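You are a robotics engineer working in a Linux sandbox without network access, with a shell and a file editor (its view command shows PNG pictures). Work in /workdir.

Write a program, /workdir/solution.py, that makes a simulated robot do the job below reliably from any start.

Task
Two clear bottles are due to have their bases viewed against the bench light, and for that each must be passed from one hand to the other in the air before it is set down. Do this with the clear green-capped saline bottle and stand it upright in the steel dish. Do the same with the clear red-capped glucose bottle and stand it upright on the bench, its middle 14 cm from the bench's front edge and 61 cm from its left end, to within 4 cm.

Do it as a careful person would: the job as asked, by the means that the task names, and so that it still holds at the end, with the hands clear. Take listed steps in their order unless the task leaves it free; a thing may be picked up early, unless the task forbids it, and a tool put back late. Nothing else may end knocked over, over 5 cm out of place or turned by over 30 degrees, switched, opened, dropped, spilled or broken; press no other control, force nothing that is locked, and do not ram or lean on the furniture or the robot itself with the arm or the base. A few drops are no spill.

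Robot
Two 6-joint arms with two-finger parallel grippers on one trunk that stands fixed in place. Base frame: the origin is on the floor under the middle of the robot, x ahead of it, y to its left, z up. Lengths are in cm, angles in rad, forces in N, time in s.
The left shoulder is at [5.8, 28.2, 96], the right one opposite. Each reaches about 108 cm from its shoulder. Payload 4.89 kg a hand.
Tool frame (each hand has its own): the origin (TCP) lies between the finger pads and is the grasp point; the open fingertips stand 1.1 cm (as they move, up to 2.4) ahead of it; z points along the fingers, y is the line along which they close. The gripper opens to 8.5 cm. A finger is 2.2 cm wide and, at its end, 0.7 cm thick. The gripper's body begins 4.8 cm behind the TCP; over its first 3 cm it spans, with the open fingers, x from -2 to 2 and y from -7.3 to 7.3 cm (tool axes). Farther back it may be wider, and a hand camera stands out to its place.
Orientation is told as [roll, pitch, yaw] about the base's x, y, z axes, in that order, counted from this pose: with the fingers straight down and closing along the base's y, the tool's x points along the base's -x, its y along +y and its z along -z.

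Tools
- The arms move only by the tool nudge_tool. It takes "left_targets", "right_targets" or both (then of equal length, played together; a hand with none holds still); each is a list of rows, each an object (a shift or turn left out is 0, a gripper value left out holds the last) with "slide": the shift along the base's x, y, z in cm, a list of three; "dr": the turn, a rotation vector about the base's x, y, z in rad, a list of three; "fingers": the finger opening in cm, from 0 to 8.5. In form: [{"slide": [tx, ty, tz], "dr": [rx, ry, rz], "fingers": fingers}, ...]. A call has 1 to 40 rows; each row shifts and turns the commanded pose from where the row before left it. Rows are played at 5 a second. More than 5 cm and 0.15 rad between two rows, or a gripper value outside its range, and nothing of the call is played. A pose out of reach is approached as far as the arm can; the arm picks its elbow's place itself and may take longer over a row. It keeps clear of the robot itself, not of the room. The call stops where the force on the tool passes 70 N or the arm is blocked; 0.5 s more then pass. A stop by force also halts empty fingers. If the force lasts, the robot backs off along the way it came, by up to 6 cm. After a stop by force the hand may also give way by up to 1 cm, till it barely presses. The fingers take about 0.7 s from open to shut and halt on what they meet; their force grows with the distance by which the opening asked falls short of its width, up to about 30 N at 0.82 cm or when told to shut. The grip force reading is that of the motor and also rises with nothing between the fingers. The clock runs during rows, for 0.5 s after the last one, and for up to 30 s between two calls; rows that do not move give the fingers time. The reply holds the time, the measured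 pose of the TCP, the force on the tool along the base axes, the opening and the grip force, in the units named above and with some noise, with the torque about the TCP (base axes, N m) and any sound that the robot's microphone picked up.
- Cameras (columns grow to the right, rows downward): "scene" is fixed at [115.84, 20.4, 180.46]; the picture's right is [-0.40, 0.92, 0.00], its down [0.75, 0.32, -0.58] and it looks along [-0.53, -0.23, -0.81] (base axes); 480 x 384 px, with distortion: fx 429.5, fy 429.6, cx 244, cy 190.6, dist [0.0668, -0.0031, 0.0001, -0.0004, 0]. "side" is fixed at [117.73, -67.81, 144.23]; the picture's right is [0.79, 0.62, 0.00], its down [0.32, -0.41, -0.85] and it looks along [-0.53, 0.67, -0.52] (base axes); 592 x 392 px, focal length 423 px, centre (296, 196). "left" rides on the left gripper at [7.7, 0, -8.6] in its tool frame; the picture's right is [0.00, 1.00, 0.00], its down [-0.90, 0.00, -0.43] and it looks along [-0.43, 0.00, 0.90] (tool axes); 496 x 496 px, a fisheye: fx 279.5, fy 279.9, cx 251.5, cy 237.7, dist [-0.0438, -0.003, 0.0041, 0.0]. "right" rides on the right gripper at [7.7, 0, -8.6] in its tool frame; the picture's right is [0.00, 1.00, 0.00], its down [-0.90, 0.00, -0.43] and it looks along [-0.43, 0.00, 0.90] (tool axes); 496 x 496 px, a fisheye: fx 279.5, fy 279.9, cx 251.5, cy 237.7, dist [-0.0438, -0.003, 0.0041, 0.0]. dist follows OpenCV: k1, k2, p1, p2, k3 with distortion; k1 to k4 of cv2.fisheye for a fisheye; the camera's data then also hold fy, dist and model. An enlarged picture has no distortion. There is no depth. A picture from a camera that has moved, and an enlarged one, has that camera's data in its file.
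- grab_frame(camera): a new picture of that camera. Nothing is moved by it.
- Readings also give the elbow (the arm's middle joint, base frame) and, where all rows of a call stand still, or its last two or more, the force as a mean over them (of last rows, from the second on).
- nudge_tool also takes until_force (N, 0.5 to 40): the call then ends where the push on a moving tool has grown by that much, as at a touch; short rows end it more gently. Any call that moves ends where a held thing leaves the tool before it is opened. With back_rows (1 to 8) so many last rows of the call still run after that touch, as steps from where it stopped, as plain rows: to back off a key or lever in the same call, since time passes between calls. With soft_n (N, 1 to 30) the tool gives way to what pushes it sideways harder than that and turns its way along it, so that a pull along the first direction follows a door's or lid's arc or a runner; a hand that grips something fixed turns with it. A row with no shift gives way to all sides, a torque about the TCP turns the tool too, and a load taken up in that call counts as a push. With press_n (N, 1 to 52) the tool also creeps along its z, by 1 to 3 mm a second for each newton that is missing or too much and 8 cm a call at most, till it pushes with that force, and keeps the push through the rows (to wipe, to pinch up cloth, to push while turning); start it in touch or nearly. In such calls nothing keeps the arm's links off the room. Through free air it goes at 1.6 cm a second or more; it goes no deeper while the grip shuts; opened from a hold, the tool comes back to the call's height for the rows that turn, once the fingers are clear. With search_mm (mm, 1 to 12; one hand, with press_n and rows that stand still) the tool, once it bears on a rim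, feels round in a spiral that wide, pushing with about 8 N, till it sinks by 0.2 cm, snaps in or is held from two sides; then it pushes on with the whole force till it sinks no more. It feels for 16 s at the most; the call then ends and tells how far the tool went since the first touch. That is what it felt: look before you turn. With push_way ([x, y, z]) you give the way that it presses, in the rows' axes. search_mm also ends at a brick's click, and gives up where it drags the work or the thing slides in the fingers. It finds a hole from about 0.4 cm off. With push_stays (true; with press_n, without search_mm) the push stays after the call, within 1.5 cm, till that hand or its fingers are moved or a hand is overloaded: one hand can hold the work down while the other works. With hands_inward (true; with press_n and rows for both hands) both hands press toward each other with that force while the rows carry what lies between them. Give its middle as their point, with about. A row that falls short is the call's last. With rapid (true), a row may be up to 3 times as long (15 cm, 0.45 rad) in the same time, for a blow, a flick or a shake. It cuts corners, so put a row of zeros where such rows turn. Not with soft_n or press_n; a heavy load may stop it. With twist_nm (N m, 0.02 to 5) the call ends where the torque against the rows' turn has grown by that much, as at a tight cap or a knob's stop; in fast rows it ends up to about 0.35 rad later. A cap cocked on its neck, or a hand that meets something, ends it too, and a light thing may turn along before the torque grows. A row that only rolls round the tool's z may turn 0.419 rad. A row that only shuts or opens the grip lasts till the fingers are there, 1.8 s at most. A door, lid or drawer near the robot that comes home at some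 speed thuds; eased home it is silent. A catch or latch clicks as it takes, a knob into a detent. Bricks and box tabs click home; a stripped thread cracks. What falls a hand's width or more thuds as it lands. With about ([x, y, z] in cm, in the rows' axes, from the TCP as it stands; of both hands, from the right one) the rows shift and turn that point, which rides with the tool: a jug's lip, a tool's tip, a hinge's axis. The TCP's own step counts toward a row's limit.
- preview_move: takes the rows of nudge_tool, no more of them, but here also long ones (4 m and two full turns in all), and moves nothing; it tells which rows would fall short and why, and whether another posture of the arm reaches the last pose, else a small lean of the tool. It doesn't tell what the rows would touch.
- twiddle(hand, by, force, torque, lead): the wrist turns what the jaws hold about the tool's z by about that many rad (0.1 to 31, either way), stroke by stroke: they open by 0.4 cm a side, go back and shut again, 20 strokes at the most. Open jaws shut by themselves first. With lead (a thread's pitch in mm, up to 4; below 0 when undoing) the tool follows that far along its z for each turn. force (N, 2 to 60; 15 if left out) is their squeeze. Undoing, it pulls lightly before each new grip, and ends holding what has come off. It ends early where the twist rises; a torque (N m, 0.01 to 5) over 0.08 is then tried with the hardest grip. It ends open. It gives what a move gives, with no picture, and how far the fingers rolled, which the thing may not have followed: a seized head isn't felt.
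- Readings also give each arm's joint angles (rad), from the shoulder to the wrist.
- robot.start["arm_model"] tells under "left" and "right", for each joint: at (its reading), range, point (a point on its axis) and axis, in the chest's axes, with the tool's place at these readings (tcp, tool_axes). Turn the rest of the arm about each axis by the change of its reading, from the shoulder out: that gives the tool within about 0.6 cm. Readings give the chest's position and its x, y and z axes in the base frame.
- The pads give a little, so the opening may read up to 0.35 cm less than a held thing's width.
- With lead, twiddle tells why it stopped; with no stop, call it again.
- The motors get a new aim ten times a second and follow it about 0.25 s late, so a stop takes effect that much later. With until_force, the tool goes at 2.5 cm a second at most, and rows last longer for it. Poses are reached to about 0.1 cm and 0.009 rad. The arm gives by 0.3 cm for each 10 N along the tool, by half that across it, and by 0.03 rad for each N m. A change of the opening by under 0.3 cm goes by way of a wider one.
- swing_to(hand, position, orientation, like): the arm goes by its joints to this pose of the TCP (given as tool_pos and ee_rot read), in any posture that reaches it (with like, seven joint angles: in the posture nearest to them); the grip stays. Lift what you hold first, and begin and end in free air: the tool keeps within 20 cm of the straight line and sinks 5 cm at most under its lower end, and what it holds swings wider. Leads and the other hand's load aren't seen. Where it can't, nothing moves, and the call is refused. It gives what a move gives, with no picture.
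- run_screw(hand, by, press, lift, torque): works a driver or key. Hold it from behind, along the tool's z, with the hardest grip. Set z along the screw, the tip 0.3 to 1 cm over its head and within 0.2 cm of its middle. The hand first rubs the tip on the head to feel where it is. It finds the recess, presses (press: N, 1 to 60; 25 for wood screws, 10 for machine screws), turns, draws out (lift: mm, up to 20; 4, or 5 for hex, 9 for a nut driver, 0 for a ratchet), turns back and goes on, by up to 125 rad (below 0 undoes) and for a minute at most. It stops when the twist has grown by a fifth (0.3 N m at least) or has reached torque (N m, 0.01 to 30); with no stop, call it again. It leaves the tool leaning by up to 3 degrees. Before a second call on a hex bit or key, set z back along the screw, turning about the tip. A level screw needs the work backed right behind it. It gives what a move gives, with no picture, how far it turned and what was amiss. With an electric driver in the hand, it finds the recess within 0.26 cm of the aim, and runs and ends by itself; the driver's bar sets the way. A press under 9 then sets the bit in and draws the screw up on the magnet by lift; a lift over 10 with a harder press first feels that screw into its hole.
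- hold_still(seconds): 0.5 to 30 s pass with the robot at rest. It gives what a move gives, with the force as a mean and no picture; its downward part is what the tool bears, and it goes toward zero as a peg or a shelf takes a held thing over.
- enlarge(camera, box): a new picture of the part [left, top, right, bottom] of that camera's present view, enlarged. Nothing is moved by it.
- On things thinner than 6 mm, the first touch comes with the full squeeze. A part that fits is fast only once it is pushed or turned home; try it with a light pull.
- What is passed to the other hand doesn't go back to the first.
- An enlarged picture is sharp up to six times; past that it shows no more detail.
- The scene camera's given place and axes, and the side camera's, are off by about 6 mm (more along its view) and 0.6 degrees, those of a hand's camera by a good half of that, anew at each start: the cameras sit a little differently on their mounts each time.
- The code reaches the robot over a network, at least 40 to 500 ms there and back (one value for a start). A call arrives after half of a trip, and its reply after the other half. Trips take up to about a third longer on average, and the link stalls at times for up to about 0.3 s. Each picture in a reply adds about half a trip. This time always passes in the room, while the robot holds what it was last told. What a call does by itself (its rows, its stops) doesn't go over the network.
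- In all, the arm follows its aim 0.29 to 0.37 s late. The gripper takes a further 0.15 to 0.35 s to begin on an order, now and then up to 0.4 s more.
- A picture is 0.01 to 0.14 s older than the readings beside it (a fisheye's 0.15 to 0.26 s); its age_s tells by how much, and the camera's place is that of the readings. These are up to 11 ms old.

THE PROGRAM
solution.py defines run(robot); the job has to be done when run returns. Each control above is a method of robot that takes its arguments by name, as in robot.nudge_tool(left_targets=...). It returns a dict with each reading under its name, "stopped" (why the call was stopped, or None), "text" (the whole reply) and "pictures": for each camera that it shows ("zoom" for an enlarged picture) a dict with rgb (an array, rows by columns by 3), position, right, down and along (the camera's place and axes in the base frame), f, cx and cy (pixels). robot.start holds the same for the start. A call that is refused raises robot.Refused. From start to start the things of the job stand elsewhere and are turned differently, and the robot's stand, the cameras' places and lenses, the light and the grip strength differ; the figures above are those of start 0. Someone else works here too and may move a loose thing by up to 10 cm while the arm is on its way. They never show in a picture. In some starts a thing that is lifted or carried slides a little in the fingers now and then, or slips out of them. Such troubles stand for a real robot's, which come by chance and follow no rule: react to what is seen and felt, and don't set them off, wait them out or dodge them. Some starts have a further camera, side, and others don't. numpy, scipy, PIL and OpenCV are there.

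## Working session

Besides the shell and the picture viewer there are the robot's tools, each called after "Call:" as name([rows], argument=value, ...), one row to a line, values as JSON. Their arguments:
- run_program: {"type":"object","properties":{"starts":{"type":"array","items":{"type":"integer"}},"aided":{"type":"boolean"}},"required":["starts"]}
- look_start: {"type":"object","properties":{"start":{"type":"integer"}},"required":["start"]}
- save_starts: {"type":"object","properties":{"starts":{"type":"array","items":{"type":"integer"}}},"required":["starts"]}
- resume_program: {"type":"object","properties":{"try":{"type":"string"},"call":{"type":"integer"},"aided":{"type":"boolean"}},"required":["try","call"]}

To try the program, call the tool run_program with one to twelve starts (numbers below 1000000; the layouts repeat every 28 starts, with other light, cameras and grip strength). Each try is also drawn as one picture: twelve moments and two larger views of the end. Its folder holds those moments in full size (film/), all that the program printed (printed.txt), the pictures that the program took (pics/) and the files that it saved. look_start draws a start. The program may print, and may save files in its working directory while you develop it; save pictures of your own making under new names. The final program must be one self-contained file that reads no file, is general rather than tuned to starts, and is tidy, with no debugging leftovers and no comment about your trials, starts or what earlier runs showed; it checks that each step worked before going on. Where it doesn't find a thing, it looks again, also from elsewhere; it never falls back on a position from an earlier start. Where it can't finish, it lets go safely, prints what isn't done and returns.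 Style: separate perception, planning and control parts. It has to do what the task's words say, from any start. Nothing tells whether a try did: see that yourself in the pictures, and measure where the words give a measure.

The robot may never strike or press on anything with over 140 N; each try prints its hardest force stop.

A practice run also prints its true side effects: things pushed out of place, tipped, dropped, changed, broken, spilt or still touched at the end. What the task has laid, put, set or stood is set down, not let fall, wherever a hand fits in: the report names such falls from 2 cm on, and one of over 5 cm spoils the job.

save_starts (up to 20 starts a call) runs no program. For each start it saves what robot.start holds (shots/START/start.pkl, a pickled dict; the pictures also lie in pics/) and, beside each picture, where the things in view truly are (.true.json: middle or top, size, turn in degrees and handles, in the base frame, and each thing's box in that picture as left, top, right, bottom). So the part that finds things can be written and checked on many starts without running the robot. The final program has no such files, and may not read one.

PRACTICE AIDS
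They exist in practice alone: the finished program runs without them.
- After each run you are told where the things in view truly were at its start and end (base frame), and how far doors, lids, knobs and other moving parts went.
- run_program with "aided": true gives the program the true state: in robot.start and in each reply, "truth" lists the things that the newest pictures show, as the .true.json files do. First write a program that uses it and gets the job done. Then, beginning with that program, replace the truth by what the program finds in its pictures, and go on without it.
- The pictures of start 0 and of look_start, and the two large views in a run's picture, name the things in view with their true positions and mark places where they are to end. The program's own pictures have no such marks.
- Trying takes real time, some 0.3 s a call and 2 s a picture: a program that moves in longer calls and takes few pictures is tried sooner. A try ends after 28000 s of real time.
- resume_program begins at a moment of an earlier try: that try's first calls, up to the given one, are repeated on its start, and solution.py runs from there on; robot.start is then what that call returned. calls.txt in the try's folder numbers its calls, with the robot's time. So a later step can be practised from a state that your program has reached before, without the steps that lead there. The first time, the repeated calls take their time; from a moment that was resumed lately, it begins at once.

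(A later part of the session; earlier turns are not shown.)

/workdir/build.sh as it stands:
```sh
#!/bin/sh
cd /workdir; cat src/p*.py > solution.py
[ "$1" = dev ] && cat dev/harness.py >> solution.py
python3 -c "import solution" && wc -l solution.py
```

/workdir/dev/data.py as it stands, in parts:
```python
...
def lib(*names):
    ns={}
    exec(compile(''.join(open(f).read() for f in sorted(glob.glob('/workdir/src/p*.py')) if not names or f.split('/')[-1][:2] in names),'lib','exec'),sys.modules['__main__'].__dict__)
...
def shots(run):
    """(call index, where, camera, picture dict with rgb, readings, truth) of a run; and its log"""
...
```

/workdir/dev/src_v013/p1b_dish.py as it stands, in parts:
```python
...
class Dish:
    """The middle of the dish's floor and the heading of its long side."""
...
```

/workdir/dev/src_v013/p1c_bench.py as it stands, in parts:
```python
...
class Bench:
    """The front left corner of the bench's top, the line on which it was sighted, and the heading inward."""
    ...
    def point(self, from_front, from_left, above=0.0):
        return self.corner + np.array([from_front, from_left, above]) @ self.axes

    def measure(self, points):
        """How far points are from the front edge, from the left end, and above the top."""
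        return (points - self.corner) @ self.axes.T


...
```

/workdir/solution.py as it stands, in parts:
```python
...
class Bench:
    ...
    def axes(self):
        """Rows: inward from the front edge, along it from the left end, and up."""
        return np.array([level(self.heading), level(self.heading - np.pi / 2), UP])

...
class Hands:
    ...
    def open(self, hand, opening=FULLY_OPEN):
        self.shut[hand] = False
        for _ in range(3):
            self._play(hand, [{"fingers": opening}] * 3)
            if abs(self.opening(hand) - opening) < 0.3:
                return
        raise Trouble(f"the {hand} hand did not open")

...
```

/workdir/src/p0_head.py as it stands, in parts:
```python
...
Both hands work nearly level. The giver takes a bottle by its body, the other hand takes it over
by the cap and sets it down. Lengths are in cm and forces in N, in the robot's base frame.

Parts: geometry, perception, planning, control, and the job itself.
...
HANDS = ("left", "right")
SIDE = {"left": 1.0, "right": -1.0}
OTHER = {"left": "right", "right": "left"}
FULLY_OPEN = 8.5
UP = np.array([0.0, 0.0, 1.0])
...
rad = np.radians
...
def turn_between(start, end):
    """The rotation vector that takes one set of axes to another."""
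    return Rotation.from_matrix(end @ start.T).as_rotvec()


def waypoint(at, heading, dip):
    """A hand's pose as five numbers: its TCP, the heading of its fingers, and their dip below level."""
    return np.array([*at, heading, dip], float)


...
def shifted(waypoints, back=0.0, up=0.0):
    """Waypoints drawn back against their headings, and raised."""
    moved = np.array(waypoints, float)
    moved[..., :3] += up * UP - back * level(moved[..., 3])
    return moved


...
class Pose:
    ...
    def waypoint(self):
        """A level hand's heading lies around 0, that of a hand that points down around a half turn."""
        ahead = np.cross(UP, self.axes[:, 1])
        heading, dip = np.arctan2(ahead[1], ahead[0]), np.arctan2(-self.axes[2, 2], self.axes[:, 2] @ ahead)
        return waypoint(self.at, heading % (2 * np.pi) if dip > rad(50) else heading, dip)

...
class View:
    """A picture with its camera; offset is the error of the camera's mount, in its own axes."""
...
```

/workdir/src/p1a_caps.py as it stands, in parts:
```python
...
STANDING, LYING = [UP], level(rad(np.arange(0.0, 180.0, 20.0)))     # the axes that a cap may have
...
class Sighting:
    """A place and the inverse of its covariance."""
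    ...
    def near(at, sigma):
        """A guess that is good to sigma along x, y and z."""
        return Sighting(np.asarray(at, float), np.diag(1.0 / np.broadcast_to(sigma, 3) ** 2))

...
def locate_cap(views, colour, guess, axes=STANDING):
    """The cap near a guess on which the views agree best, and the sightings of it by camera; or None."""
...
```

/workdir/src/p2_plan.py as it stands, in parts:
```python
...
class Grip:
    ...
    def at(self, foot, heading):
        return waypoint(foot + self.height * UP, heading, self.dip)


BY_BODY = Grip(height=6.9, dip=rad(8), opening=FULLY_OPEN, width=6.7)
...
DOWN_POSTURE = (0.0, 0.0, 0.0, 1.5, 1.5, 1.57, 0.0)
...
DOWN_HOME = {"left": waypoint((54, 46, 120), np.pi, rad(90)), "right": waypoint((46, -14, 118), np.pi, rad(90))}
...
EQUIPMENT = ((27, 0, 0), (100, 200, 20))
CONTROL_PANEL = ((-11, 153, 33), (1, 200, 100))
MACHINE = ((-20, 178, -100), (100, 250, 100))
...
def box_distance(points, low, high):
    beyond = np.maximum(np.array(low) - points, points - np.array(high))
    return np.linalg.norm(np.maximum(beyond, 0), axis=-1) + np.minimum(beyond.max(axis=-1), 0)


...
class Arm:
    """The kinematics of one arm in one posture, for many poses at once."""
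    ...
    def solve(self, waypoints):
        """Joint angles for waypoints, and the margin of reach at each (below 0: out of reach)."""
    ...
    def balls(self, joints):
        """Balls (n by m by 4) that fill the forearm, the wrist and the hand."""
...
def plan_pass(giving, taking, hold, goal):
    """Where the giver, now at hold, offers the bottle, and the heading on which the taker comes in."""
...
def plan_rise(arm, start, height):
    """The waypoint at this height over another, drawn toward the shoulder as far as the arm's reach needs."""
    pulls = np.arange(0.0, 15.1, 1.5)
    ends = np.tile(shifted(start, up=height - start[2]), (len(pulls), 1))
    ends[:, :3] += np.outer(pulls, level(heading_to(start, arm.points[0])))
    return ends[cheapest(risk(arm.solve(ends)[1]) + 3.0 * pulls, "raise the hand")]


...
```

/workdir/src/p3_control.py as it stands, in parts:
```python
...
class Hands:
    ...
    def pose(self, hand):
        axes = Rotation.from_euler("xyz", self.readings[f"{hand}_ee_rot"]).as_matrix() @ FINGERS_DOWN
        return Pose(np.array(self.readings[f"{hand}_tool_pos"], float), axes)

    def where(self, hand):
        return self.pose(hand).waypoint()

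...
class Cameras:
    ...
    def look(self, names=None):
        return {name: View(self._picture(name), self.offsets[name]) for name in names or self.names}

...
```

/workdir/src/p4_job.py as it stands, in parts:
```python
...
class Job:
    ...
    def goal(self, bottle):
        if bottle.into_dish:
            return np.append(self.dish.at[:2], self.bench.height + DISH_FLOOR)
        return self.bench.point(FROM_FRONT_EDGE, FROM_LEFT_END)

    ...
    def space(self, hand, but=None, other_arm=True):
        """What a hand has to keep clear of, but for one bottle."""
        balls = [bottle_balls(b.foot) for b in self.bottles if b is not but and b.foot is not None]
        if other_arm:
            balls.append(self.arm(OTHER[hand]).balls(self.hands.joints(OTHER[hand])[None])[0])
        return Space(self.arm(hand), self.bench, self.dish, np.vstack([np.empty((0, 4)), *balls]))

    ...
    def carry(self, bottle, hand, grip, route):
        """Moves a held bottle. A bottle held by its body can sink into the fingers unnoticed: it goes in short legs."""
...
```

Call:
run_program(starts=[12,8,7,3,15,20,33,41], aided=true)

```text
start 12: the program ran to its end; ended at 206 s after 169 calls; force stops 0; side effects: fluid tipped; fluid tipped; fluid was dropped, not set down; saline bottle was let fall 6 cm into its place; picture: runs/024_start12/film.png
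truly, at the start (base frame, cm): saline bottle middle [79.1, -6.4, 98.0], turned 76.0 degrees; steel dish middle [82.1, -36.0, 91.0], turned -14.0 degrees; glucose bottle middle [78.6, 14.5, 98.0], turned -139.0 degrees; steel bench top [113.5, 4.5, 90.0], turned -90.0 degrees; stop button middle [59.0, -63.9, 131.2], slid to -0.0 (shut 0.0, open 0.5); speed dial middle [58.5, -64.5, 139.0], turned to 0.0 degrees (shut 0.0, open 90.0)
truly, at the end (base frame, cm): saline bottle middle [80.0, -34.7, 93.8], turned -17.0 degrees; steel dish middle [82.1, -36.0, 91.0], turned -14.0 degrees; glucose bottle middle [84.7, 38.4, 93.4], turned -79.0 degrees; steel bench top [113.5, 4.5, 90.0], turned -90.0 degrees; stop button middle [59.0, -63.9, 131.2], slid to -0.0 (shut 0.0, open 0.5)
truly, parts that move: stop button slides from 0 (shut) to 5 (open) mm: -0 at the start, -0 to -0 on the way, -0 at the end; speed dial turns from 0 (shut) to 90 (open) degrees: 0 at the start, 0 to 0 on the way, 0 at the end; left bench drawer slides from 0 (shut) to 400 (open) mm: 0 at the start, 0 to 0 on the way, 0 at the end; stirrer plate stir dial turns from 0 (shut) to 180 (open) degrees: 0 at the start, 0 to 0 on the way, 0 at the end; stirrer plate heat dial turns from 270 (shut) to 0 (open) degrees: 270 at the start, 270 to 270 on the way, 270 at the end; right bench drawer slides from 0 (shut) to 400 (open) mm: 0 at the start, 0 to 0 on the way, 0 at the end
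g [85 38] t90 d[ 82 -36] | there is no safe way to reach the fallen bottle -> [85 38] t90 d[ 82 -36] | there is no safe way to reach the fallen bottle -> [85 38] t90 d[ 82 -36]
s [ 83 -19] t0 d[ 82 -36] | up
s [ 80 -35] t90 d[ 82 -36] | there is no safe way to move the hand there -> [ 80 -35] t90 d[ 82 -36] | there is no safe way to move the hand there -> [ 80 -35] t90 d[ 82 -36]

start 8: the program ran to its end; ended at 271 s after 203 calls; force stops 0; side effects: fluid tipped; fluid tipped; fluid was dropped, not set down; saline bottle was let fall 7 cm into its place; picture: runs/024_start8/film.png
truly, at the start (base frame, cm): saline bottle middle [82.7, -6.8, 98.0], turned 101.0 degrees; steel dish middle [79.8, -32.7, 91.0], turned -146.0 degrees; glucose bottle middle [83.2, 13.9, 98.0], turned 133.0 degrees; steel bench top [113.5, 4.5, 90.0], turned -90.0 degrees
truly, at the end (base frame, cm): saline bottle middle [87.6, -16.6, 93.4], turned 135.0 degrees; steel dish middle [77.2, -34.4, 91.0], turned -135.0 degrees; glucose bottle middle [86.6, 36.6, 93.4], turned 100.0 degrees; steel bench top [113.5, 4.5, 90.0], turned -90.0 degrees
truly, parts that move: left bench drawer slides from 0 (shut) to 400 (open) mm: 0 at the start, 0 to 0 on the way, 0 at the end; right bench drawer slides from 0 (shut) to 400 (open) mm: 0 at the start, 0 to 0 on the way, 0 at the end; stirrer plate stir dial turns from 0 (shut) to 180 (open) degrees: 0 at the start, 0 to 0 on the way, 0 at the end; stirrer plate heat dial turns from 270 (shut) to 0 (open) degrees: 270 at the start, 270 to 270 on the way, 270 at the end
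g [87 37] t90 d[ 80 -33] | there is no safe way to reach the fallen bottle -> [87 37] t90 d[ 80 -33] | there is no safe way to reach the fallen bottle -> [87 37] t90 d[ 80 -33]
s [ 72 -30] t81 d[ 80 -33] -> [ 79 -10] t0 d[ 77 -34] | up
s [ 88 -17] t90 d[ 77 -34] | there is no safe way to reach the fallen bottle -> [ 88 -17] t90 d[ 77 -34] | there is no safe way to reach the fallen bottle -> [ 88 -17] t90 d[ 77 -34]

start 7: the program ran to its end; ended at 385 s after 235 calls; force stops 0; side effects: none; picture: runs/024_start7/film.png
truly, at the start (base frame, cm): saline bottle middle [84.5, -5.4, 98.0], turned -16.0 degrees; steel dish middle [82.5, -33.7, 91.0], turned 12.0 degrees; glucose bottle middle [80.7, 16.6, 98.0], turned 79.0 degrees; steel bench top [113.5, 4.5, 90.0], turned -90.0 degrees
truly, at the end (base frame, cm): saline bottle middle [86.4, -37.2, 98.4], turned -55.0 degrees; steel dish middle [82.5, -33.7, 91.0], turned 12.0 degrees; glucose bottle middle [76.3, 55.1, 98.0], turned 105.0 degrees; steel bench top [113.5, 4.5, 90.0], turned -90.0 degrees; stop button middle [59.0, -63.9, 131.2], slid to -0.0 (shut 0.0, open 0.5)
truly, parts that move: stop button slides from 0 (shut) to 5 (open) mm: -0 at the start, -0 to -0 on the way, -0 at the end; left bench drawer slides from 0 (shut) to 400 (open) mm: 0 at the start, 0 to 0 on the way, 0 at the end; right bench drawer slides from 0 (shut) to 400 (open) mm: 0 at the start, 0 to 0 on the way, 0 at the end; speed dial turns from 0 (shut) to 90 (open) degrees: 0 at the start, 0 to 0 on the way, 0 at the end; main switch turns from 0 (shut) to 90 (open) degrees: 90 at the start, 90 to 90 on the way, 90 at the end
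g [73 49] t90 d[ 82 -34] -> [76 55] t0 d[ 82 -34] | up
s [ 85 -30] t90 d[ 82 -34] -> [ 80 -12] t0 d[ 82 -34] | up
s [ 85 -31] t90 d[ 82 -34] -> [ 86 -37] t0 d[ 82 -34] | up
s [ 85 -31] t90 d[ 82 -34] -> [ 86 -37] t0 d[ 82 -34] | up

start 3: the program ran to its end; ended at 330 s after 231 calls; force stops 0; side effects: none; picture: runs/024_start3/film.png
truly, at the start (base frame, cm): saline bottle middle [72.3, -0.6, 98.0], turned -11.0 degrees; steel dish middle [73.0, -33.0, 91.0], turned 19.0 degrees; glucose bottle middle [75.9, 21.6, 98.0], turned 79.0 degrees; steel bench top [108.5, 9.5, 90.0], turned -90.0 degrees
truly, at the end (base frame, cm): saline bottle middle [69.8, 0.8, 98.0], turned -85.0 degrees; steel dish middle [73.0, -33.0, 91.0], turned 19.0 degrees; glucose bottle middle [76.1, 22.5, 98.0], turned 119.0 degrees; steel bench top [108.5, 9.5, 90.0], turned -90.0 degrees; stop button middle [54.0, -58.9, 131.2], slid to -0.0 (shut 0.0, open 0.5); speed dial middle [53.5, -59.5, 139.0], turned to 0.0 degrees (shut 0.0, open 90.0); main switch middle [53.5, -67.1, 131.2], turned to 90.0 degrees (shut 0.0, open 90.0)
truly, parts that move: stop button slides from 0 (shut) to 5 (open) mm: -0 at the start, -0 to -0 on the way, -0 at the end; speed dial turns from 0 (shut) to 90 (open) degrees: 0 at the start, 0 to 0 on the way, 0 at the end; main switch turns from 0 (shut) to 90 (open) degrees: 90 at the start, 90 to 90 on the way, 90 at the end; left bench drawer slides from 0 (shut) to 400 (open) mm: 0 at the start, 0 to 0 on the way, 0 at the end; right bench drawer slides from 0 (shut) to 400 (open) mm: 0 at the start, 0 to 0 on the way, 0 at the end
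g [74 28] t90 d[ 73 -33] -> [76 22] t0 d[ 73 -33] | up
s [73 -5] t90 d[ 73 -33] -> [71  2] t0 d[ 73 -33] | up
s [74 -5] t90 d[ 73 -33] -> [73  2] t0 d[ 73 -33] | up
s [72 -6] t90 d[ 73 -33] -> [70  1] t0 d[ 73 -33] | up

start 15: the program ran to its end; ended at 347 s after 254 calls; force stops 0; side effects: fluid tipped; picture: runs/024_start15/film.png
truly, at the start (base frame, cm): saline bottle middle [72.6, -6.3, 98.0], turned -140.0 degrees; steel dish middle [70.1, -26.2, 91.0], turned 2.0 degrees; glucose bottle middle [75.7, 14.0, 98.0], turned -84.0 degrees; steel bench top [103.5, 4.5, 90.0], turned -90.0 degrees
truly, at the end (base frame, cm): saline bottle middle [71.9, 7.3, 98.0], turned -171.0 degrees; steel dish middle [70.1, -26.2, 91.0], turned 2.0 degrees; glucose bottle middle [76.0, 36.5, 93.4], turned -100.0 degrees; steel bench top [103.5, 4.5, 90.0], turned -90.0 degrees; right bench drawer middle [78.6, -20.3, 77.2], slid to 0.0 (shut 0.0, open 40.0)
truly, parts that move: right bench drawer slides from 0 (shut) to 400 (open) mm: 0 at the start, 0 to 0 on the way, 0 at the end; left bench drawer slides from 0 (shut) to 400 (open) mm: 0 at the start, 0 to 0 on the way, 0 at the end; stirrer plate stir dial turns from 0 (shut) to 180 (open) degrees: 0 at the start, 0 to 0 on the way, 0 at the end; stirrer plate heat dial turns from 270 (shut) to 0 (open) degrees: 270 at the start, 270 to 270 on the way, 270 at the end
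g [76 36] t90 d[ 70 -26] | there is no safe way to reach the fallen bottle -> [76 36] t90 d[ 70 -26] | there is no safe way to reach the fallen bottle -> [76 36] t90 d[ 70 -26]
s [72  1] t90 d[ 70 -26] -> [71  7] t0 d[ 70 -26] | up
s [72  0] t90 d[ 70 -26] -> [71  7] t0 d[ 70 -26] | up
s [72  1] t90 d[ 70 -26] -> [72  7] t0 d[ 70 -26] | up

start 20: the program ran to its end; ended at 298 s after 183 calls; force stops 0; side effects: saline bottle was let fall 2 cm into its place; glucose bottle was let fall 3 cm into its place; picture: runs/024_start20/film.png
truly, at the start (base frame, cm): saline bottle middle [72.0, -10.0, 98.0], turned -90.0 degrees; steel dish middle [72.2, -31.1, 91.0], turned -5.0 degrees; glucose bottle middle [74.3, 8.3, 98.0], turned 139.0 degrees; steel bench top [103.5, -0.5, 90.0], turned -90.0 degrees
truly, at the end (base frame, cm): saline bottle middle [71.0, -34.7, 98.4], turned -50.0 degrees; steel dish middle [72.2, -31.1, 91.0], turned -5.0 degrees; glucose bottle middle [72.6, 11.8, 98.0], turned 150.0 degrees; steel bench top [103.5, -0.5, 90.0], turned -90.0 degrees; right bench drawer middle [78.6, -25.3, 77.2], slid to 0.0 (shut 0.0, open 40.0); wetted ampicillin vial middle [90.5, -18.0, 93.2], turned -100.0 degrees
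truly, parts that move: right bench drawer slides from 0 (shut) to 400 (open) mm: 0 at the start, 0 to 0 on the way, 0 at the end; left bench drawer slides from 0 (shut) to 400 (open) mm: 0 at the start, 0 to 0 on the way, 0 at the end; stop button slides from 0 (shut) to 5 (open) mm: -0 at the start, -0 to -0 on the way, -0 at the end
setup the left hand did not get there (stopped in row 12 (left hand): the he [73 12] t0 d[ 72 -31]
s [ 72 -30] t90 d[ 72 -31] | the right hand did not get there (stopped in row 1 -> [ 71 -32] t90 d[ 72 -31] | the right hand did not get there (stopped in row 1 -> [ 71 -39] t0 d[ 72 -31]
s [ 72 -28] t90 d[ 72 -31] -> [ 71 -35] t0 d[ 72 -31] | up
setup the saline bottle slipped in or out of the right hand [ 71 -35] t0 d[ 72 -31]
Could not free the right hand: the right hand did not get there (stopped in row 1 (right hand): the held thing left the tool; the commanded pose is now the measured one).

start 33: the program ran to its end; ended at 207 s after 169 calls; force stops 0; side effects: fluid tipped; fluid tipped; fluid was dropped, not set down; saline bottle was let fall 6 cm into its place; picture: runs/024_start33/film.png
truly, at the start (base frame, cm): saline bottle middle [72.8, -8.2, 98.0], turned 123.0 degrees; steel dish middle [73.3, -46.5, 91.0], turned 169.0 degrees; glucose bottle middle [71.6, 8.3, 98.0], turned 36.0 degrees; steel bench top [103.5, -0.5, 90.0], turned -90.0 degrees
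truly, at the end (base frame, cm): saline bottle middle [72.1, -45.8, 93.8], turned 173.0 degrees; steel dish middle [73.3, -46.5, 91.0], turned 169.0 degrees; glucose bottle middle [75.9, 34.5, 93.4], turned 96.0 degrees; steel bench top [103.5, -0.5, 90.0], turned -90.0 degrees; right bench drawer middle [78.6, -25.3, 77.2], slid to 0.0 (shut 0.0, open 40.0); wetted ampicillin vial middle [90.5, -18.0, 93.2], turned -100.0 degrees
truly, parts that move: right bench drawer slides from 0 (shut) to 400 (open) mm: 0 at the start, 0 to 0 on the way, 0 at the end; left bench drawer slides from 0 (shut) to 400 (open) mm: 0 at the start, 0 to 0 on the way, 0 at the end; stirrer plate stir dial turns from 0 (shut) to 180 (open) degrees: 0 at the start, 0 to 0 on the way, 0 at the end; stirrer plate heat dial turns from 270 (shut) to 0 (open) degrees: 270 at the start, 270 to 270 on the way, 270 at the end; lab balance tare button slides from 0 (shut) to 2 (open) mm: -0 at the start, -0 to -0 on the way, -0 at the end; stop button slides from 0 (shut) to 5 (open) mm: -0 at the start, -0 to -0 on the way, -0 at the end
g [76 34] t90 d[ 73 -46] | there is no safe way to reach the fallen bottle -> [76 34] t90 d[ 73 -46] | there is no safe way to reach the fallen bottle -> [76 34] t90 d[ 73 -46]
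s [ 73 -38] t0 d[ 73 -46] | up
s [ 72 -46] t90 d[ 73 -46] | there is no safe way to move the hand there -> [ 72 -46] t90 d[ 73 -46] | there is no safe way to move the hand there -> [ 72 -46] t90 d[ 73 -46]

start 41: the program ran to its end; ended at 184 s after 152 calls; force stops 0; side effects: fluid tipped; fluid tipped; fluid was dropped, not set down; picture: runs/024_start41/film.png
truly, at the start (base frame, cm): saline bottle middle [81.3, -10.8, 98.0], turned 165.0 degrees; steel dish middle [79.8, -31.2, 91.0], turned -26.0 degrees; glucose bottle middle [81.4, 9.1, 98.0], turned 93.0 degrees; steel bench top [113.5, -0.5, 90.0], turned -90.0 degrees
truly, at the end (base frame, cm): saline bottle middle [86.3, -6.5, 93.4], turned 154.0 degrees; steel dish middle [79.8, -31.2, 91.0], turned -26.0 degrees; glucose bottle middle [84.8, 31.6, 93.4], turned 114.0 degrees; steel bench top [113.5, -0.5, 90.0], turned -90.0 degrees
truly, parts that move: left bench drawer slides from 0 (shut) to 400 (open) mm: 0 at the start, 0 to 0 on the way, 0 at the end; right bench drawer slides from 0 (shut) to 400 (open) mm: 0 at the start, 0 to 0 on the way, 0 at the end; stirrer plate stir dial turns from 0 (shut) to 180 (open) degrees: 0 at the start, 0 to 0 on the way, 0 at the end; stirrer plate heat dial turns from 270 (shut) to 0 (open) degrees: 270 at the start, 270 to 270 on the way, 270 at the end
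g [85 32] t90 d[ 80 -31] | there is no safe way to reach the fallen bottle -> [85 32] t90 d[ 80 -31] | there is no safe way to reach the fallen bottle -> [85 32] t90 d[ 80 -31]
s [86 -6] t90 d[ 80 -31] | there is no safe way to reach the fallen bottle -> [86 -6] t90 d[ 80 -31] | there is no safe way to reach the fallen bottle -> [86 -6] t90 d[ 80 -31]
```

```bash
cd /workdir && cat > dev/t_f.py <<'E'
import sys; sys.path.insert(0,'/workdir/dev')
from data import *
lib()
np.set_printoptions(precision=1,suppress=True,linewidth=200)
for run in ('024_start12','024_start33','024_start41','024_start8'):
    S,L=shots(run)
    bench=Bench(L['bench'][0],UP,L['bench'][1]); dish=Dish(*L['dish'])
    g=[s for s in S if 'find_bottle' in s[1]][-4:]
    views={c:View(p,L['offsets'][c]) for i,w,c,p,st,t in g}
    cap,_=locate_cap(views,'green',Sighting.near(bench.point(14.,90.,4.4),(8,25,1.5)),LYING)
    arm=Arm(L['start'],'right',DOWN_POSTURE)
    end=plan_rise(arm,np.append(cap,DOWN_HOME['right'][3:]),cap[2]+14)
    print(run,'cap',cap,bench.measure(cap),'end',end, g[-1][5]['saline bottle']['yaw'])
    for name,way in (('way',np.linspace(DOWN_HOME['right'],end,6)),('hold',np.array([waypoint(cap+.5*UP,rad(h),rad(90)) for h in range(60,301,30)]))):
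        j,reach=arm.solve(way); b=arm.balls(j); m=bench.measure(b[...,:3])
        print('  ',name,'reach',reach)
        for n,box in dict(eq=EQUIPMENT,panel=CONTROL_PANEL,mach=MACHINE).items():
            d=box_distance(m,*box)-b[...,3]; print('     ',n,d.min(1),d.argmin(1))
E
python3 dev/t_f.py 2>&1 | head -50
```

```text
024_start12 cap [ 77.7 -41.4  94.2] [  8.1 136.6   4. ] end [ 77.7 -41.4 108.2   3.1   1.6] -17.0
   way reach [13.4 13.5 14.  13.4 12.1 10.2]
      eq [48.2 41.6 34.9 28.3 21.7 15.1] [14 14 14 14 14 14]
      panel [27.8 21.7 15.5  9.5  4.4 -0.3] [6 6 6 6 6 6]
      mach [47.6 43.1 38.5 34.  29.4 24.7] [5 5 6 6 6 6]
   hold reach [11.4 12.8 12.8 12.8 12.8 12.8 12.8 12.8  7.8]
      eq [12.1 11.4 12.2 13.1 13.2 13.1 12.2 11.4 12.1] [23 17 17 19 14 14 12 12 23]
      panel [1.1 1.1 1.1 1.1 1.1 1.1 1.1 1.1 1.1] [6 6 6 6 6 6 6 6 6]
      mach [24.7 24.7 24.7 24.7 24.7 24.7 24.7 24.7 24.7] [6 6 6 6 6 6 6 6 6]
024_start33 cap [ 70.7 -52.9  94.3] [ 10.6 143.2   4.1] end [ 70.7 -52.9 108.3   3.1   1.6] 173.0
   way reach [13.4 13.  13.  13.4 13.9 12.5]
      eq [39.4 34.1 28.8 23.5 18.2 13. ] [14 14 14 14 14 14]
      panel [28.5 21.6 14.9  8.4  2.1 -4.4] [6 6 6 6 6 6]
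      mach [49.  45.  39.6 33.4 27.1 20.6] [3 4 6 6 6 6]
   hold reach [13.3 13.3 13.3 13.3 13.3 13.3 13.3 11.1  5.9]
      eq [ 9.6  8.9  9.7 10.6 10.7 10.6  9.7  8.9  9.6] [23 17 17 19 14 14 12 12 23]
      panel [-1.9 -1.9 -1.9 -1.9 -1.9 -1.9 -1.9 -1.9 -1.9] [5 5 5 5 5 5 5 5 5]
      mach [20.6 20.6 20.6 20.6 20.6 20.6 20.6 20.6 20.6] [6 6 6 6 6 6 6 6 6]
024_start41 cap [89.   0.  93.9] [19.4 89.9  3.7] end [ 79.7  -4.7 107.9   3.1   1.6] 154.0
   way reach [13.4 13.8 12.3 10.4  7.8  3.6]
      eq [48.  41.  34.  27.1 20.1 13.2] [14 14 14 14 14 14]
      panel [31.9 31.1 30.9 30.6 30.5 30.4] [6 6 5 4 3 2]
      mach [52.1 51.9 51.7 51.5 51.4 51.7] [4 3 2 1 0 0]
   hold reach [-36.3 -39.2 -41.2 -41.6 -41.8 -41.8 -41.8 -41.5 -42.1]
      eq [ 7.7  8.6  9.6  9.9 10.1 10.1 10.1  9.8 10.5] [6 6 6 6 6 6 6 6 6]
      panel [41.9 42.8 43.5 43.7 43.8 43.8 43.8 43.7 44. ] [0 0 0 0 0 0 0 0 0]
      mach [53.9 53.8 53.8 53.8 53.8 53.8 53.8 53.8 53.8] [0 0 0 0 0 0 0 0 0]
024_start8 cap [ 92.  -11.2  94. ] [ 22.7 106.    3.9] end [ 83.5 -14.2 108.    3.1   1.6] 135.0
   way reach [13.4 13.8 12.4 10.6  8.   3.8]
      eq [47.8 40.1 32.4 24.7 17.2  9.9] [14 14 14 14 14 14]
      panel [27.5 24.7 23.2 21.9 20.8 19.8] [6 6 5 4 3 2]
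      mach [47.4 46.  44.9 44.  43.3 42.6] [4 4 3 2 1 0]
   hold reach [ -4.9 -26.  -25.9 -25.9 -25.9 -25.9 -25.9 -25.9  -5.6]
      eq [-1.7  0.7  1.3  1.7  1.8  1.7  1.3  0.6 -1.7] [24 17 18 19 14 14 13 12 24]
      panel [30.2 23.5 23.4 23.4 23.4 23.4 23.4 23.4 30.2] [1 2 2 2 2 2 2 2 1]
      mach [43.8 43.6 43.6 43.6 43.6 43.6 43.6 43.6 43.8] [0 0 0 0 0 0 0 0 0]
```

```bash
cd /workdir && ./build.sh && awk 'length>120{print FILENAME":"FNR": "length": "$0}' src/p*.py; python3 - <<'E'
import ast,re,collections
src=open('/workdir/solution.py').read(); t=ast.parse(src)
names=collections.Counter(re.findall(r'[A-Za-z_]\w*',src))
for n in ast.walk(t):
    if isinstance(n,(ast.FunctionDef,ast.ClassDef)) and names[n.name]<2: print('unused def',n.name)
    if isinstance(n,ast.Name) and isinstance(n.ctx,ast.Store) and names[n.id]<2: print('unused',n.id)
    if isinstance(n,ast.arg) and names[n.arg]<2: print('unused arg',n.arg)
    if isinstance(n,ast.alias) and names[(n.asname or n.name)]<2: print('unused import',n.name)
    if isinstance(n,ast.FunctionDef):
        seg=ast.get_source_segment(src,n); c=collections.Counter(re.findall(r'[A-Za-z_]\w*',seg))
        for m in ast.walk(n):
            if isinstance(m,ast.Name) and isinstance(m.ctx,ast.Store) and c[m.id]<2 and m.id!='_': print('local unused',n.name,m.id)
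            if isinstance(m,ast.arg) and c[m.arg]<2 and m.arg!='self': print('arg unused',n.name,m.arg)
print(len(re.findall(r'\n\n\n\n',src)))
E
python3 -m pyflakes solution.py 2>&1 | head -3
```

```text
1269 solution.py
src/p2_plan.py:31: 122: LEVEL_POSTURE = {"left": (0.0, -0.11, 0.0, 1.87, -0.09, -1.5, 0.08), "right": (0.3, -0.11, 0.0, 1.87, -0.09, -1.86, 0.08)}
src/p2_plan.py:104: 122:             step = (rates @ np.linalg.solve(rates.transpose(0, 2, 1) @ rates + 0.5 * np.eye(6), error[..., None]))[..., 0]
src/p3_control.py:65: 122:         return [{"slide": (points[k + 1, :3] - points[k, :3]).tolist(), "dr": turn_between(axes[k], axes[k + 1]).tolist()}
src/p4_job.py:235: 122:         offer, heading = plan_pass(self.space(giver, bottle, other_arm=False), self.space(taker, bottle, other_arm=False),
src/p4_job.py:237: 127:         self.carry(bottle, giver, BY_BODY, [shifted(offer, up=self.hands.pose(giver).at[2] - bottle.foot[2] - BY_BODY.height)])
unused SIDE
1
python3.13: No module named pyflakes
```

```bash
cd /workdir && python3 - <<'E'
def sub(f,a,b):
    s=open(f).read(); assert s.count(a)==1,(f,a,s.count(a)); open(f,'w').write(s.replace(a,b))
H='src/p0_head.py'; J='src/p4_job.py'; P='src/p2_plan.py'; C='src/p3_control.py'
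sub(H,'SIDE = {"left": 1.0, "right": -1.0}\n','')
sub(H,'''by the cap and sets it down. Lengths are in cm and forces in N, in the robot's base frame.
''','''by the cap and sets it down. Every hold is checked by the opening and by sight. After a trouble
the bottle is left standing, or is stood up again, and its part starts over from a fresh look.
Lengths are in cm and forces in N, in the robot's base frame.
''')
s=open(H).read().rstrip('\n')+'\n'; open(H,'w').write(s)
s=open('src/p1a_caps.py').read().lstrip('\n'); open('src/p1a_caps.py','w').write('\n\n'+s)
sub(P,'''LEVEL_POSTURE = {"left": (0.0, -0.11, 0.0, 1.87, -0.09, -1.5, 0.08), "right": (0.3, -0.11, 0.0, 1.87, -0.09, -1.86, 0.08)}
''','''LEVEL_POSTURE = {"left": (0.0, -0.11, 0.0, 1.87, -0.09, -1.5, 0.08),
                 "right": (0.3, -0.11, 0.0, 1.87, -0.09, -1.86, 0.08)}
''')
sub(P,'''            step = (rates @ np.linalg.solve(rates.transpose(0, 2, 1) @ rates + 0.5 * np.eye(6), error[..., None]))[..., 0]
''','''            damped = rates.transpose(0, 2, 1) @ rates + 0.5 * np.eye(6)
            step = (rates @ np.linalg.solve(damped, error[..., None]))[..., 0]
''')
sub(C,'''        return [{"slide": (points[k + 1, :3] - points[k, :3]).tolist(), "dr": turn_between(axes[k], axes[k + 1]).tolist()}
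                for k in range(len(points) - 1)]
''','''        return [{"slide": slide.tolist(), "dr": turn_between(before, after).tolist()}
                for slide, before, after in zip(np.diff(points[:, :3], axis=0), axes, axes[1:])]
''')
sub(J,'''        offer, heading = plan_pass(self.space(giver, bottle, other_arm=False), self.space(taker, bottle, other_arm=False),
                                   self.hands.where(giver), self.goal(bottle))
        self.carry(bottle, giver, BY_BODY, [shifted(offer, up=self.hands.pose(giver).at[2] - bottle.foot[2] - BY_BODY.height)])
''','''        giving, taking = (self.space(hand, but=bottle, other_arm=False) for hand in (giver, taker))
        hold = self.hands.where(giver)
        offer, heading = plan_pass(giving, taking, hold, self.goal(bottle))
        sunk = hold[2] - bottle.foot[2] - BY_BODY.height
        self.carry(bottle, giver, BY_BODY, [shifted(offer, up=sunk)])
''')
E
./build.sh && awk 'length>120' solution.py | wc -l; python3 -c "
import re;s=open('/workdir/solution.py').read();print(len(re.findall(r'\n\n\n\n',s)))"; (timeout 560 python3 dev/fake.py 0 28 3 2>&1 | tail -5 | cut -c1-300); ./build.sh dev
```

```text
1273 solution.py
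0
0
ok 28 of 28 least pct [3.2 3.4 3.7 4. ] carry 78.0 15s
1303 solution.py
```

Call:
run_program(starts=[1,25,29,50,52,53,66,71,74,105,20,33], aided=true)

```text
start 1: the program ran to its end; ended at 208 s after 136 calls; force stops 0; side effects: none; picture: runs/025_start1/film.png
truly, at the start (base frame, cm): saline bottle middle [77.9, -8.8, 98.0], turned 84.0 degrees; steel dish middle [77.0, -43.0, 91.0], turned -13.0 degrees; glucose bottle middle [80.4, 10.7, 98.0], turned -28.0 degrees; steel bench top [108.5, -0.5, 90.0], turned -90.0 degrees
truly, at the end (base frame, cm): saline bottle middle [76.6, -42.5, 98.4], turned 0.0 degrees; steel dish middle [77.0, -43.0, 91.0], turned -13.0 degrees; glucose bottle middle [78.8, 29.1, 98.0], turned 35.0 degrees; steel bench top [108.5, -0.5, 90.0], turned -90.0 degrees
truly, parts that move: left bench drawer slides from 0 (shut) to 400 (open) mm: 0 at the start, 0 to 0 on the way, 0 at the end; right bench drawer slides from 0 (shut) to 400 (open) mm: 0 at the start, 0 to 0 on the way, 0 at the end; speed dial turns from 0 (shut) to 90 (open) degrees: 0 at the start, 0 to 0 on the way, 0 at the end
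Done: the saline bottle was passed from hand to hand and stands in the steel dish.
Done: the glucose bottle was passed from hand to hand and stands at its place on the bench.

start 25: the program ran to its end; ended at 221 s after 136 calls; force stops 0; side effects: none; picture: runs/025_start25/film.png
truly, at the start (base frame, cm): saline bottle middle [79.6, -4.0, 98.0], turned -54.0 degrees; steel dish middle [76.2, -47.4, 91.0], turned 149.0 degrees; glucose bottle middle [79.7, 16.3, 98.0], turned -133.0 degrees; steel bench top [108.5, 4.5, 90.0], turned -90.0 degrees
truly, at the end (base frame, cm): saline bottle middle [76.3, -47.7, 98.4], turned -166.0 degrees; steel dish middle [76.2, -47.4, 91.0], turned 149.0 degrees; glucose bottle middle [78.6, 34.0, 98.0], turned -70.0 degrees; steel bench top [108.5, 4.5, 90.0], turned -90.0 degrees
truly, parts that move: right bench drawer slides from 0 (shut) to 400 (open) mm: 0 at the start, 0 to 0 on the way, 0 at the end; left bench drawer slides from 0 (shut) to 400 (open) mm: 0 at the start, 0 to 0 on the way, 0 at the end; side shutter slides from 0 (shut) to 235 (open) mm: 0 at the start, 0 to 0 on the way, 0 at the end; stop button slides from 0 (shut) to 5 (open) mm: -0 at the start, -0 to -0 on the way, -0 at the end
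Done: the saline bottle was passed from hand to hand and stands in the steel dish.
Done: the glucose bottle was passed from hand to hand and stands at its place on the bench.

start 29: the program ran to its end; ended at 162 s after 136 calls; force stops 0; side effects: none; picture: runs/025_start29/film.png
truly, at the start (base frame, cm): saline bottle middle [77.9, -8.8, 98.0], turned 84.0 degrees; steel dish middle [77.0, -43.0, 91.0], turned -13.0 degrees; glucose bottle middle [80.4, 10.7, 98.0], turned -28.0 degrees; steel bench top [108.5, -0.5, 90.0], turned -90.0 degrees
truly, at the end (base frame, cm): saline bottle middle [77.1, -43.4, 98.4], turned -2.0 degrees; steel dish middle [77.0, -43.0, 91.0], turned -13.0 degrees; glucose bottle middle [78.9, 29.1, 98.0], turned 35.0 degrees; steel bench top [108.5, -0.5, 90.0], turned -90.0 degrees
truly, parts that move: left bench drawer slides from 0 (shut) to 400 (open) mm: 0 at the start, 0 to 0 on the way, 0 at the end; right bench drawer slides from 0 (shut) to 400 (open) mm: 0 at the start, 0 to 0 on the way, 0 at the end; stop button slides from 0 (shut) to 5 (open) mm: -0 at the start, -0 to -0 on the way, -0 at the end; main switch turns from 0 (shut) to 90 (open) degrees: 90 at the start, 90 to 90 on the way, 90 at the end
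Done: the saline bottle was passed from hand to hand and stands in the steel dish.
Done: the glucose bottle was passed from hand to hand and stands at its place on the bench.

start 50: the program ran to its end; ended at 179 s after 136 calls; force stops 0; side effects: none; picture: runs/025_start50/film.png
truly, at the start (base frame, cm): saline bottle middle [69.3, -6.5, 98.0], turned 84.0 degrees; steel dish middle [69.0, -38.2, 91.0], turned -176.0 degrees; glucose bottle middle [71.6, 13.8, 98.0], turned 20.0 degrees; steel bench top [103.5, 4.5, 90.0], turned -90.0 degrees
truly, at the end (base frame, cm): saline bottle middle [68.7, -38.3, 98.4], turned 6.0 degrees; steel dish middle [69.0, -38.2, 91.0], turned -176.0 degrees; glucose bottle middle [74.0, 33.9, 98.0], turned 79.0 degrees; steel bench top [103.5, 4.5, 90.0], turned -90.0 degrees; right bench drawer middle [78.6, -20.3, 77.2], slid to 0.0 (shut 0.0, open 40.0)
truly, parts that move: right bench drawer slides from 0 (shut) to 400 (open) mm: 0 at the start, 0 to 0 on the way, 0 at the end; left bench drawer slides from 0 (shut) to 400 (open) mm: 0 at the start, 0 to 0 on the way, 0 at the end; stop button slides from 0 (shut) to 5 (open) mm: -0 at the start, -0 to -0 on the way, -0 at the end
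Done: the saline bottle was passed from hand to hand and stands in the steel dish.
Done: the glucose bottle was passed from hand to hand and stands at its place on the bench.

start 52: the program ran to its end; ended at 153 s after 136 calls; force stops 0; side effects: none; picture: runs/025_start52/film.png
truly, at the start (base frame, cm): saline bottle middle [77.1, -5.6, 98.0], turned -148.0 degrees; steel dish middle [77.9, -33.7, 91.0], turned 167.0 degrees; glucose bottle middle [80.8, 15.9, 98.0], turned -83.0 degrees; steel bench top [108.5, 4.5, 90.0], turned -90.0 degrees
truly, at the end (base frame, cm): saline bottle middle [77.9, -34.1, 98.4], turned 139.0 degrees; steel dish middle [77.9, -33.7, 91.0], turned 167.0 degrees; glucose bottle middle [78.8, 33.9, 98.0], turned -19.0 degrees; steel bench top [108.5, 4.5, 90.0], turned -90.0 degrees; stop button middle [54.0, -63.9, 131.2], slid to -0.0 (shut 0.0, open 0.5)
truly, parts that move: stop button slides from 0 (shut) to 5 (open) mm: -0 at the start, -0 to -0 on the way, -0 at the end; right bench drawer slides from 0 (shut) to 400 (open) mm: 0 at the start, 0 to 0 on the way, 0 at the end; left bench drawer slides from 0 (shut) to 400 (open) mm: 0 at the start, 0 to 0 on the way, 0 at the end; speed dial turns from 0 (shut) to 90 (open) degrees: 0 at the start, 0 to 0 on the way, 0 at the end; main switch turns from 0 (shut) to 90 (open) degrees: 90 at the start, 90 to 90 on the way, 90 at the end
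Done: the saline bottle was passed from hand to hand and stands in the steel dish.
Done: the glucose bottle was passed from hand to hand and stands at its place on the bench.

start 53: the program ran to its end; ended at 156 s after 136 calls; force stops 0; side effects: none; picture: runs/025_start53/film.png
truly, at the start (base frame, cm): saline bottle middle [79.6, -4.0, 98.0], turned -54.0 degrees; steel dish middle [76.2, -47.4, 91.0], turned 149.0 degrees; glucose bottle middle [79.7, 16.3, 98.0], turned -133.0 degrees; steel bench top [108.5, 4.5, 90.0], turned -90.0 degrees
truly, at the end (base frame, cm): saline bottle middle [75.9, -47.7, 98.4], turned -168.0 degrees; steel dish middle [76.2, -47.4, 91.0], turned 149.0 degrees; glucose bottle middle [78.6, 34.3, 98.0], turned -70.0 degrees; steel bench top [108.5, 4.5, 90.0], turned -90.0 degrees; stop button middle [54.0, -63.9, 131.2], slid to -0.0 (shut 0.0, open 0.5)
truly, parts that move: stop button slides from 0 (shut) to 5 (open) mm: -0 at the start, -0 to -0 on the way, -0 at the end; right bench drawer slides from 0 (shut) to 400 (open) mm: 0 at the start, 0 to 0 on the way, 0 at the end; left bench drawer slides from 0 (shut) to 400 (open) mm: 0 at the start, 0 to 0 on the way, 0 at the end; side shutter slides from 0 (shut) to 235 (open) mm: 0 at the start, 0 to 0 on the way, 0 at the end
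Done: the saline bottle was passed from hand to hand and stands in the steel dish.
Done: the glucose bottle was passed from hand to hand and stands at its place on the bench.

start 66: the program ran to its end; ended at 265 s after 163 calls; force stops 0; side effects: none; picture: runs/025_start66/film.png
truly, at the start (base frame, cm): saline bottle middle [79.3, -3.7, 98.0], turned -72.0 degrees; steel dish middle [75.3, -33.7, 91.0], turned -144.0 degrees; glucose bottle middle [81.5, 14.0, 98.0], turned 62.0 degrees; steel bench top [108.5, 4.5, 90.0], turned -90.0 degrees
truly, at the end (base frame, cm): saline bottle middle [74.9, -33.9, 98.4], turned -150.0 degrees; steel dish middle [75.3, -33.7, 91.0], turned -144.0 degrees; glucose bottle middle [78.8, 33.9, 98.0], turned 128.0 degrees; steel bench top [108.5, 4.5, 90.0], turned -90.0 degrees
truly, parts that move: right bench drawer slides from 0 (shut) to 400 (open) mm: 0 at the start, 0 to 0 on the way, 0 at the end; left bench drawer slides from 0 (shut) to 400 (open) mm: 0 at the start, 0 to 0 on the way, 0 at the end; stop button slides from 0 (shut) to 5 (open) mm: -0 at the start, -0 to -0 on the way, -0 at the end
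Trouble with the saline bottle: the saline bottle slid too far in the left hand.
Done: the saline bottle was passed from hand to hand and stands in the steel dish.
Done: the glucose bottle was passed from hand to hand and stands at its place on the bench.

start 71: the program ran to its end; ended at 301 s after 189 calls; force stops 0; side effects: none; picture: runs/025_start71/film.png
truly, at the start (base frame, cm): saline bottle middle [72.6, -6.3, 98.0], turned -140.0 degrees; steel dish middle [70.1, -26.2, 91.0], turned 2.0 degrees; glucose bottle middle [75.7, 14.0, 98.0], turned -84.0 degrees; steel bench top [103.5, 4.5, 90.0], turned -90.0 degrees; lab beaker middle [94.0, 26.0, 94.7], turned -70.0 degrees; left bench drawer middle [78.6, 30.3, 77.2], slid to 0.0 (shut 0.0, open 40.0); wetted ampicillin vial middle [90.5, -13.0, 93.2], turned -100.0 degrees
truly, at the end (base frame, cm): saline bottle middle [70.4, -26.3, 98.4], turned -177.0 degrees; steel dish middle [70.1, -26.2, 91.0], turned 2.0 degrees; glucose bottle middle [74.5, 33.9, 98.0], turned -15.0 degrees; steel bench top [103.5, 4.5, 90.0], turned -90.0 degrees; right bench drawer middle [78.6, -20.3, 77.2], slid to 0.0 (shut 0.0, open 40.0)
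truly, parts that move: left bench drawer slides from 0 (shut) to 400 (open) mm: 0 at the start, 0 to 0 on the way, 0 at the end; right bench drawer slides from 0 (shut) to 400 (open) mm: 0 at the start, 0 to 0 on the way, 0 at the end; stop button slides from 0 (shut) to 5 (open) mm: -0 at the start, -0 to -0 on the way, -0 at the end
Trouble with the saline bottle: the saline bottle slipped in or out of the left hand.
Trouble with the glucose bottle: the glucose bottle slid too far in the right hand.
Done: the saline bottle was passed from hand to hand and stands in the steel dish.
Done: the glucose bottle was passed from hand to hand and stands at its place on the bench.

start 74: the program ran to its end; ended at 162 s after 136 calls; force stops 0; side effects: none; picture: runs/025_start74/film.png
truly, at the start (base frame, cm): saline bottle middle [82.0, 0.0, 98.0], turned -90.0 degrees; steel dish middle [81.1, -34.4, 91.0], turned 30.0 degrees; glucose bottle middle [85.1, 20.2, 98.0], turned -38.0 degrees; steel bench top [113.5, 9.5, 90.0], turned -90.0 degrees
truly, at the end (base frame, cm): saline bottle middle [81.1, -34.3, 98.4], turned 177.0 degrees; steel dish middle [81.1, -34.4, 91.0], turned 30.0 degrees; glucose bottle middle [83.7, 39.1, 98.0], turned 30.0 degrees; steel bench top [113.5, 9.5, 90.0], turned -90.0 degrees
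truly, parts that move: right bench drawer slides from 0 (shut) to 400 (open) mm: 0 at the start, 0 to 0 on the way, 0 at the end; left bench drawer slides from 0 (shut) to 400 (open) mm: 0 at the start, 0 to 0 on the way, 0 at the end; stop button slides from 0 (shut) to 5 (open) mm: -0 at the start, -0 to -0 on the way, -0 at the end; speed dial turns from 0 (shut) to 90 (open) degrees: 0 at the start, 0 to 0 on the way, 0 at the end
Done: the saline bottle was passed from hand to hand and stands in the steel dish.
Done: the glucose bottle was passed from hand to hand and stands at its place on the bench.

start 105: the program ran to its end; ended at 182 s after 136 calls; force stops 0; side effects: none; picture: runs/025_start105/film.png
truly, at the start (base frame, cm): saline bottle middle [84.2, -6.2, 98.0], turned 153.0 degrees; steel dish middle [75.3, -43.5, 91.0], turned -13.0 degrees; glucose bottle middle [80.0, 16.3, 98.0], turned -27.0 degrees; steel bench top [108.5, 4.5, 90.0], turned -90.0 degrees; stop button middle [54.0, -63.9, 131.2], slid to -0.0 (shut 0.0, open 0.5)
truly, at the end (base frame, cm): saline bottle middle [75.2, -43.3, 98.4], turned 45.0 degrees; steel dish middle [75.3, -43.5, 91.0], turned -13.0 degrees; glucose bottle middle [78.8, 34.1, 98.0], turned 38.0 degrees; steel bench top [108.5, 4.5, 90.0], turned -90.0 degrees
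truly, parts that move: stop button slides from 0 (shut) to 5 (open) mm: -0 at the start, -0 to -0 on the way, -0 at the end; right bench drawer slides from 0 (shut) to 400 (open) mm: 0 at the start, 0 to 0 on the way, 0 at the end; left bench drawer slides from 0 (shut) to 400 (open) mm: 0 at the start, 0 to 0 on the way, 0 at the end
Done: the saline bottle was passed from hand to hand and stands in the steel dish.
Done: the glucose bottle was passed from hand to hand and stands at its place on the bench.

start 20: the program ran to its end; ended at 184 s after 136 calls; force stops 0; side effects: none; picture: runs/025_start20/film.png
truly, at the start (base frame, cm): saline bottle middle [72.0, -10.0, 98.0], turned -90.0 degrees; steel dish middle [72.2, -31.1, 91.0], turned -5.0 degrees; glucose bottle middle [74.3, 8.3, 98.0], turned 139.0 degrees; steel bench top [103.5, -0.5, 90.0], turned -90.0 degrees
truly, at the end (base frame, cm): saline bottle middle [72.1, -30.9, 98.4], turned -145.0 degrees; steel dish middle [72.2, -31.1, 91.0], turned -5.0 degrees; glucose bottle middle [73.4, 29.2, 98.0], turned -160.0 degrees; steel bench top [103.5, -0.5, 90.0], turned -90.0 degrees; right bench drawer middle [78.6, -25.3, 77.2], slid to 0.0 (shut 0.0, open 40.0); wetted ampicillin vial middle [90.5, -18.0, 93.2], turned -100.0 degrees
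truly, parts that move: right bench drawer slides from 0 (shut) to 400 (open) mm: 0 at the start, 0 to 0 on the way, 0 at the end; left bench drawer slides from 0 (shut) to 400 (open) mm: 0 at the start, 0 to 0 on the way, 0 at the end
Done: the saline bottle was passed from hand to hand and stands in the steel dish.
Done: the glucose bottle was passed from hand to hand and stands at its place on the bench.

start 33: the program ran to its end; ended at 169 s after 138 calls; force stops 0; side effects: none; picture: runs/025_start33/film.png
truly, at the start (base frame, cm): saline bottle middle [72.8, -8.2, 98.0], turned 123.0 degrees; steel dish middle [73.3, -46.5, 91.0], turned 169.0 degrees; glucose bottle middle [71.6, 8.3, 98.0], turned 36.0 degrees; steel bench top [103.5, -0.5, 90.0], turned -90.0 degrees
truly, at the end (base frame, cm): saline bottle middle [73.4, -46.6, 98.4], turned 24.0 degrees; steel dish middle [73.3, -46.5, 91.0], turned 169.0 degrees; glucose bottle middle [74.2, 29.3, 98.0], turned 94.0 degrees; steel bench top [103.5, -0.5, 90.0], turned -90.0 degrees; right bench drawer middle [78.6, -25.3, 77.2], slid to 0.0 (shut 0.0, open 40.0); wetted ampicillin vial middle [90.5, -18.0, 93.2], turned -100.0 degrees
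truly, parts that move: right bench drawer slides from 0 (shut) to 400 (open) mm: 0 at the start, 0 to 0 on the way, 0 at the end; left bench drawer slides from 0 (shut) to 400 (open) mm: 0 at the start, 0 to 0 on the way, 0 at the end; stop button slides from 0 (shut) to 5 (open) mm: -0 at the start, -0 to -0 on the way, -0 at the end; stirrer plate stir dial turns from 0 (shut) to 180 (open) degrees: 0 at the start, 0 to 0 on the way, 0 at the end
Done: the saline bottle was passed from hand to hand and stands in the steel dish.
Done: the glucose bottle was passed from hand to hand and stands at its place on the bench.
```

```bash
cd /workdir && python3 dev/an.py 025 2>&1 | cut -c1-170 | head -70; ./build.sh && cp solution.py dev/solution_v025_clean.py && rm -rf dev/src_v025 && cp -r src dev/src_v025 && grep -nE "pickle|open\(.*['\"]|truth|harness|traceback" solution.py | head
```

```text
025_start1 Fmax 5 
    33 ['carry', 'move'] sal left d[-1.8 -0.   0.3] c[ 78.   -8.8 103.1] tilt1
025_start105 Fmax 5
025_start20 Fmax 5
025_start25 Fmax 5
025_start29 Fmax 6 
    56 ['carry', 'move'] sal right d[-0.5 -0.   0.1] c[ 77.  -43.4 101.3] tilt0
025_start33 Fmax 5
025_start50 Fmax 6
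025_start52 Fmax 6
025_start53 Fmax 6 
    92 ['carry', 'move'] glu right d[-0.8 -0.1  0.1] c[ 79.7  16.5 104.3] tilt0
025_start66 Fmax 5 
    33 ['carry', 'move'] sal left d[-3.6  0.   0.3] c[ 79.1  -3.6 101.5] tilt1
025_start71 Fmax 6 
    33 ['carry', 'move'] sal left d[-6.7 -0.1  0.4] c[72.1 -6.  98.3] tilt0 
    118 ['carry', 'move'] glu right d[-3.1 -0.   0.1] c[ 75.4  14.  101.9] tilt0
025_start74 Fmax 5
1273 solution.py
```

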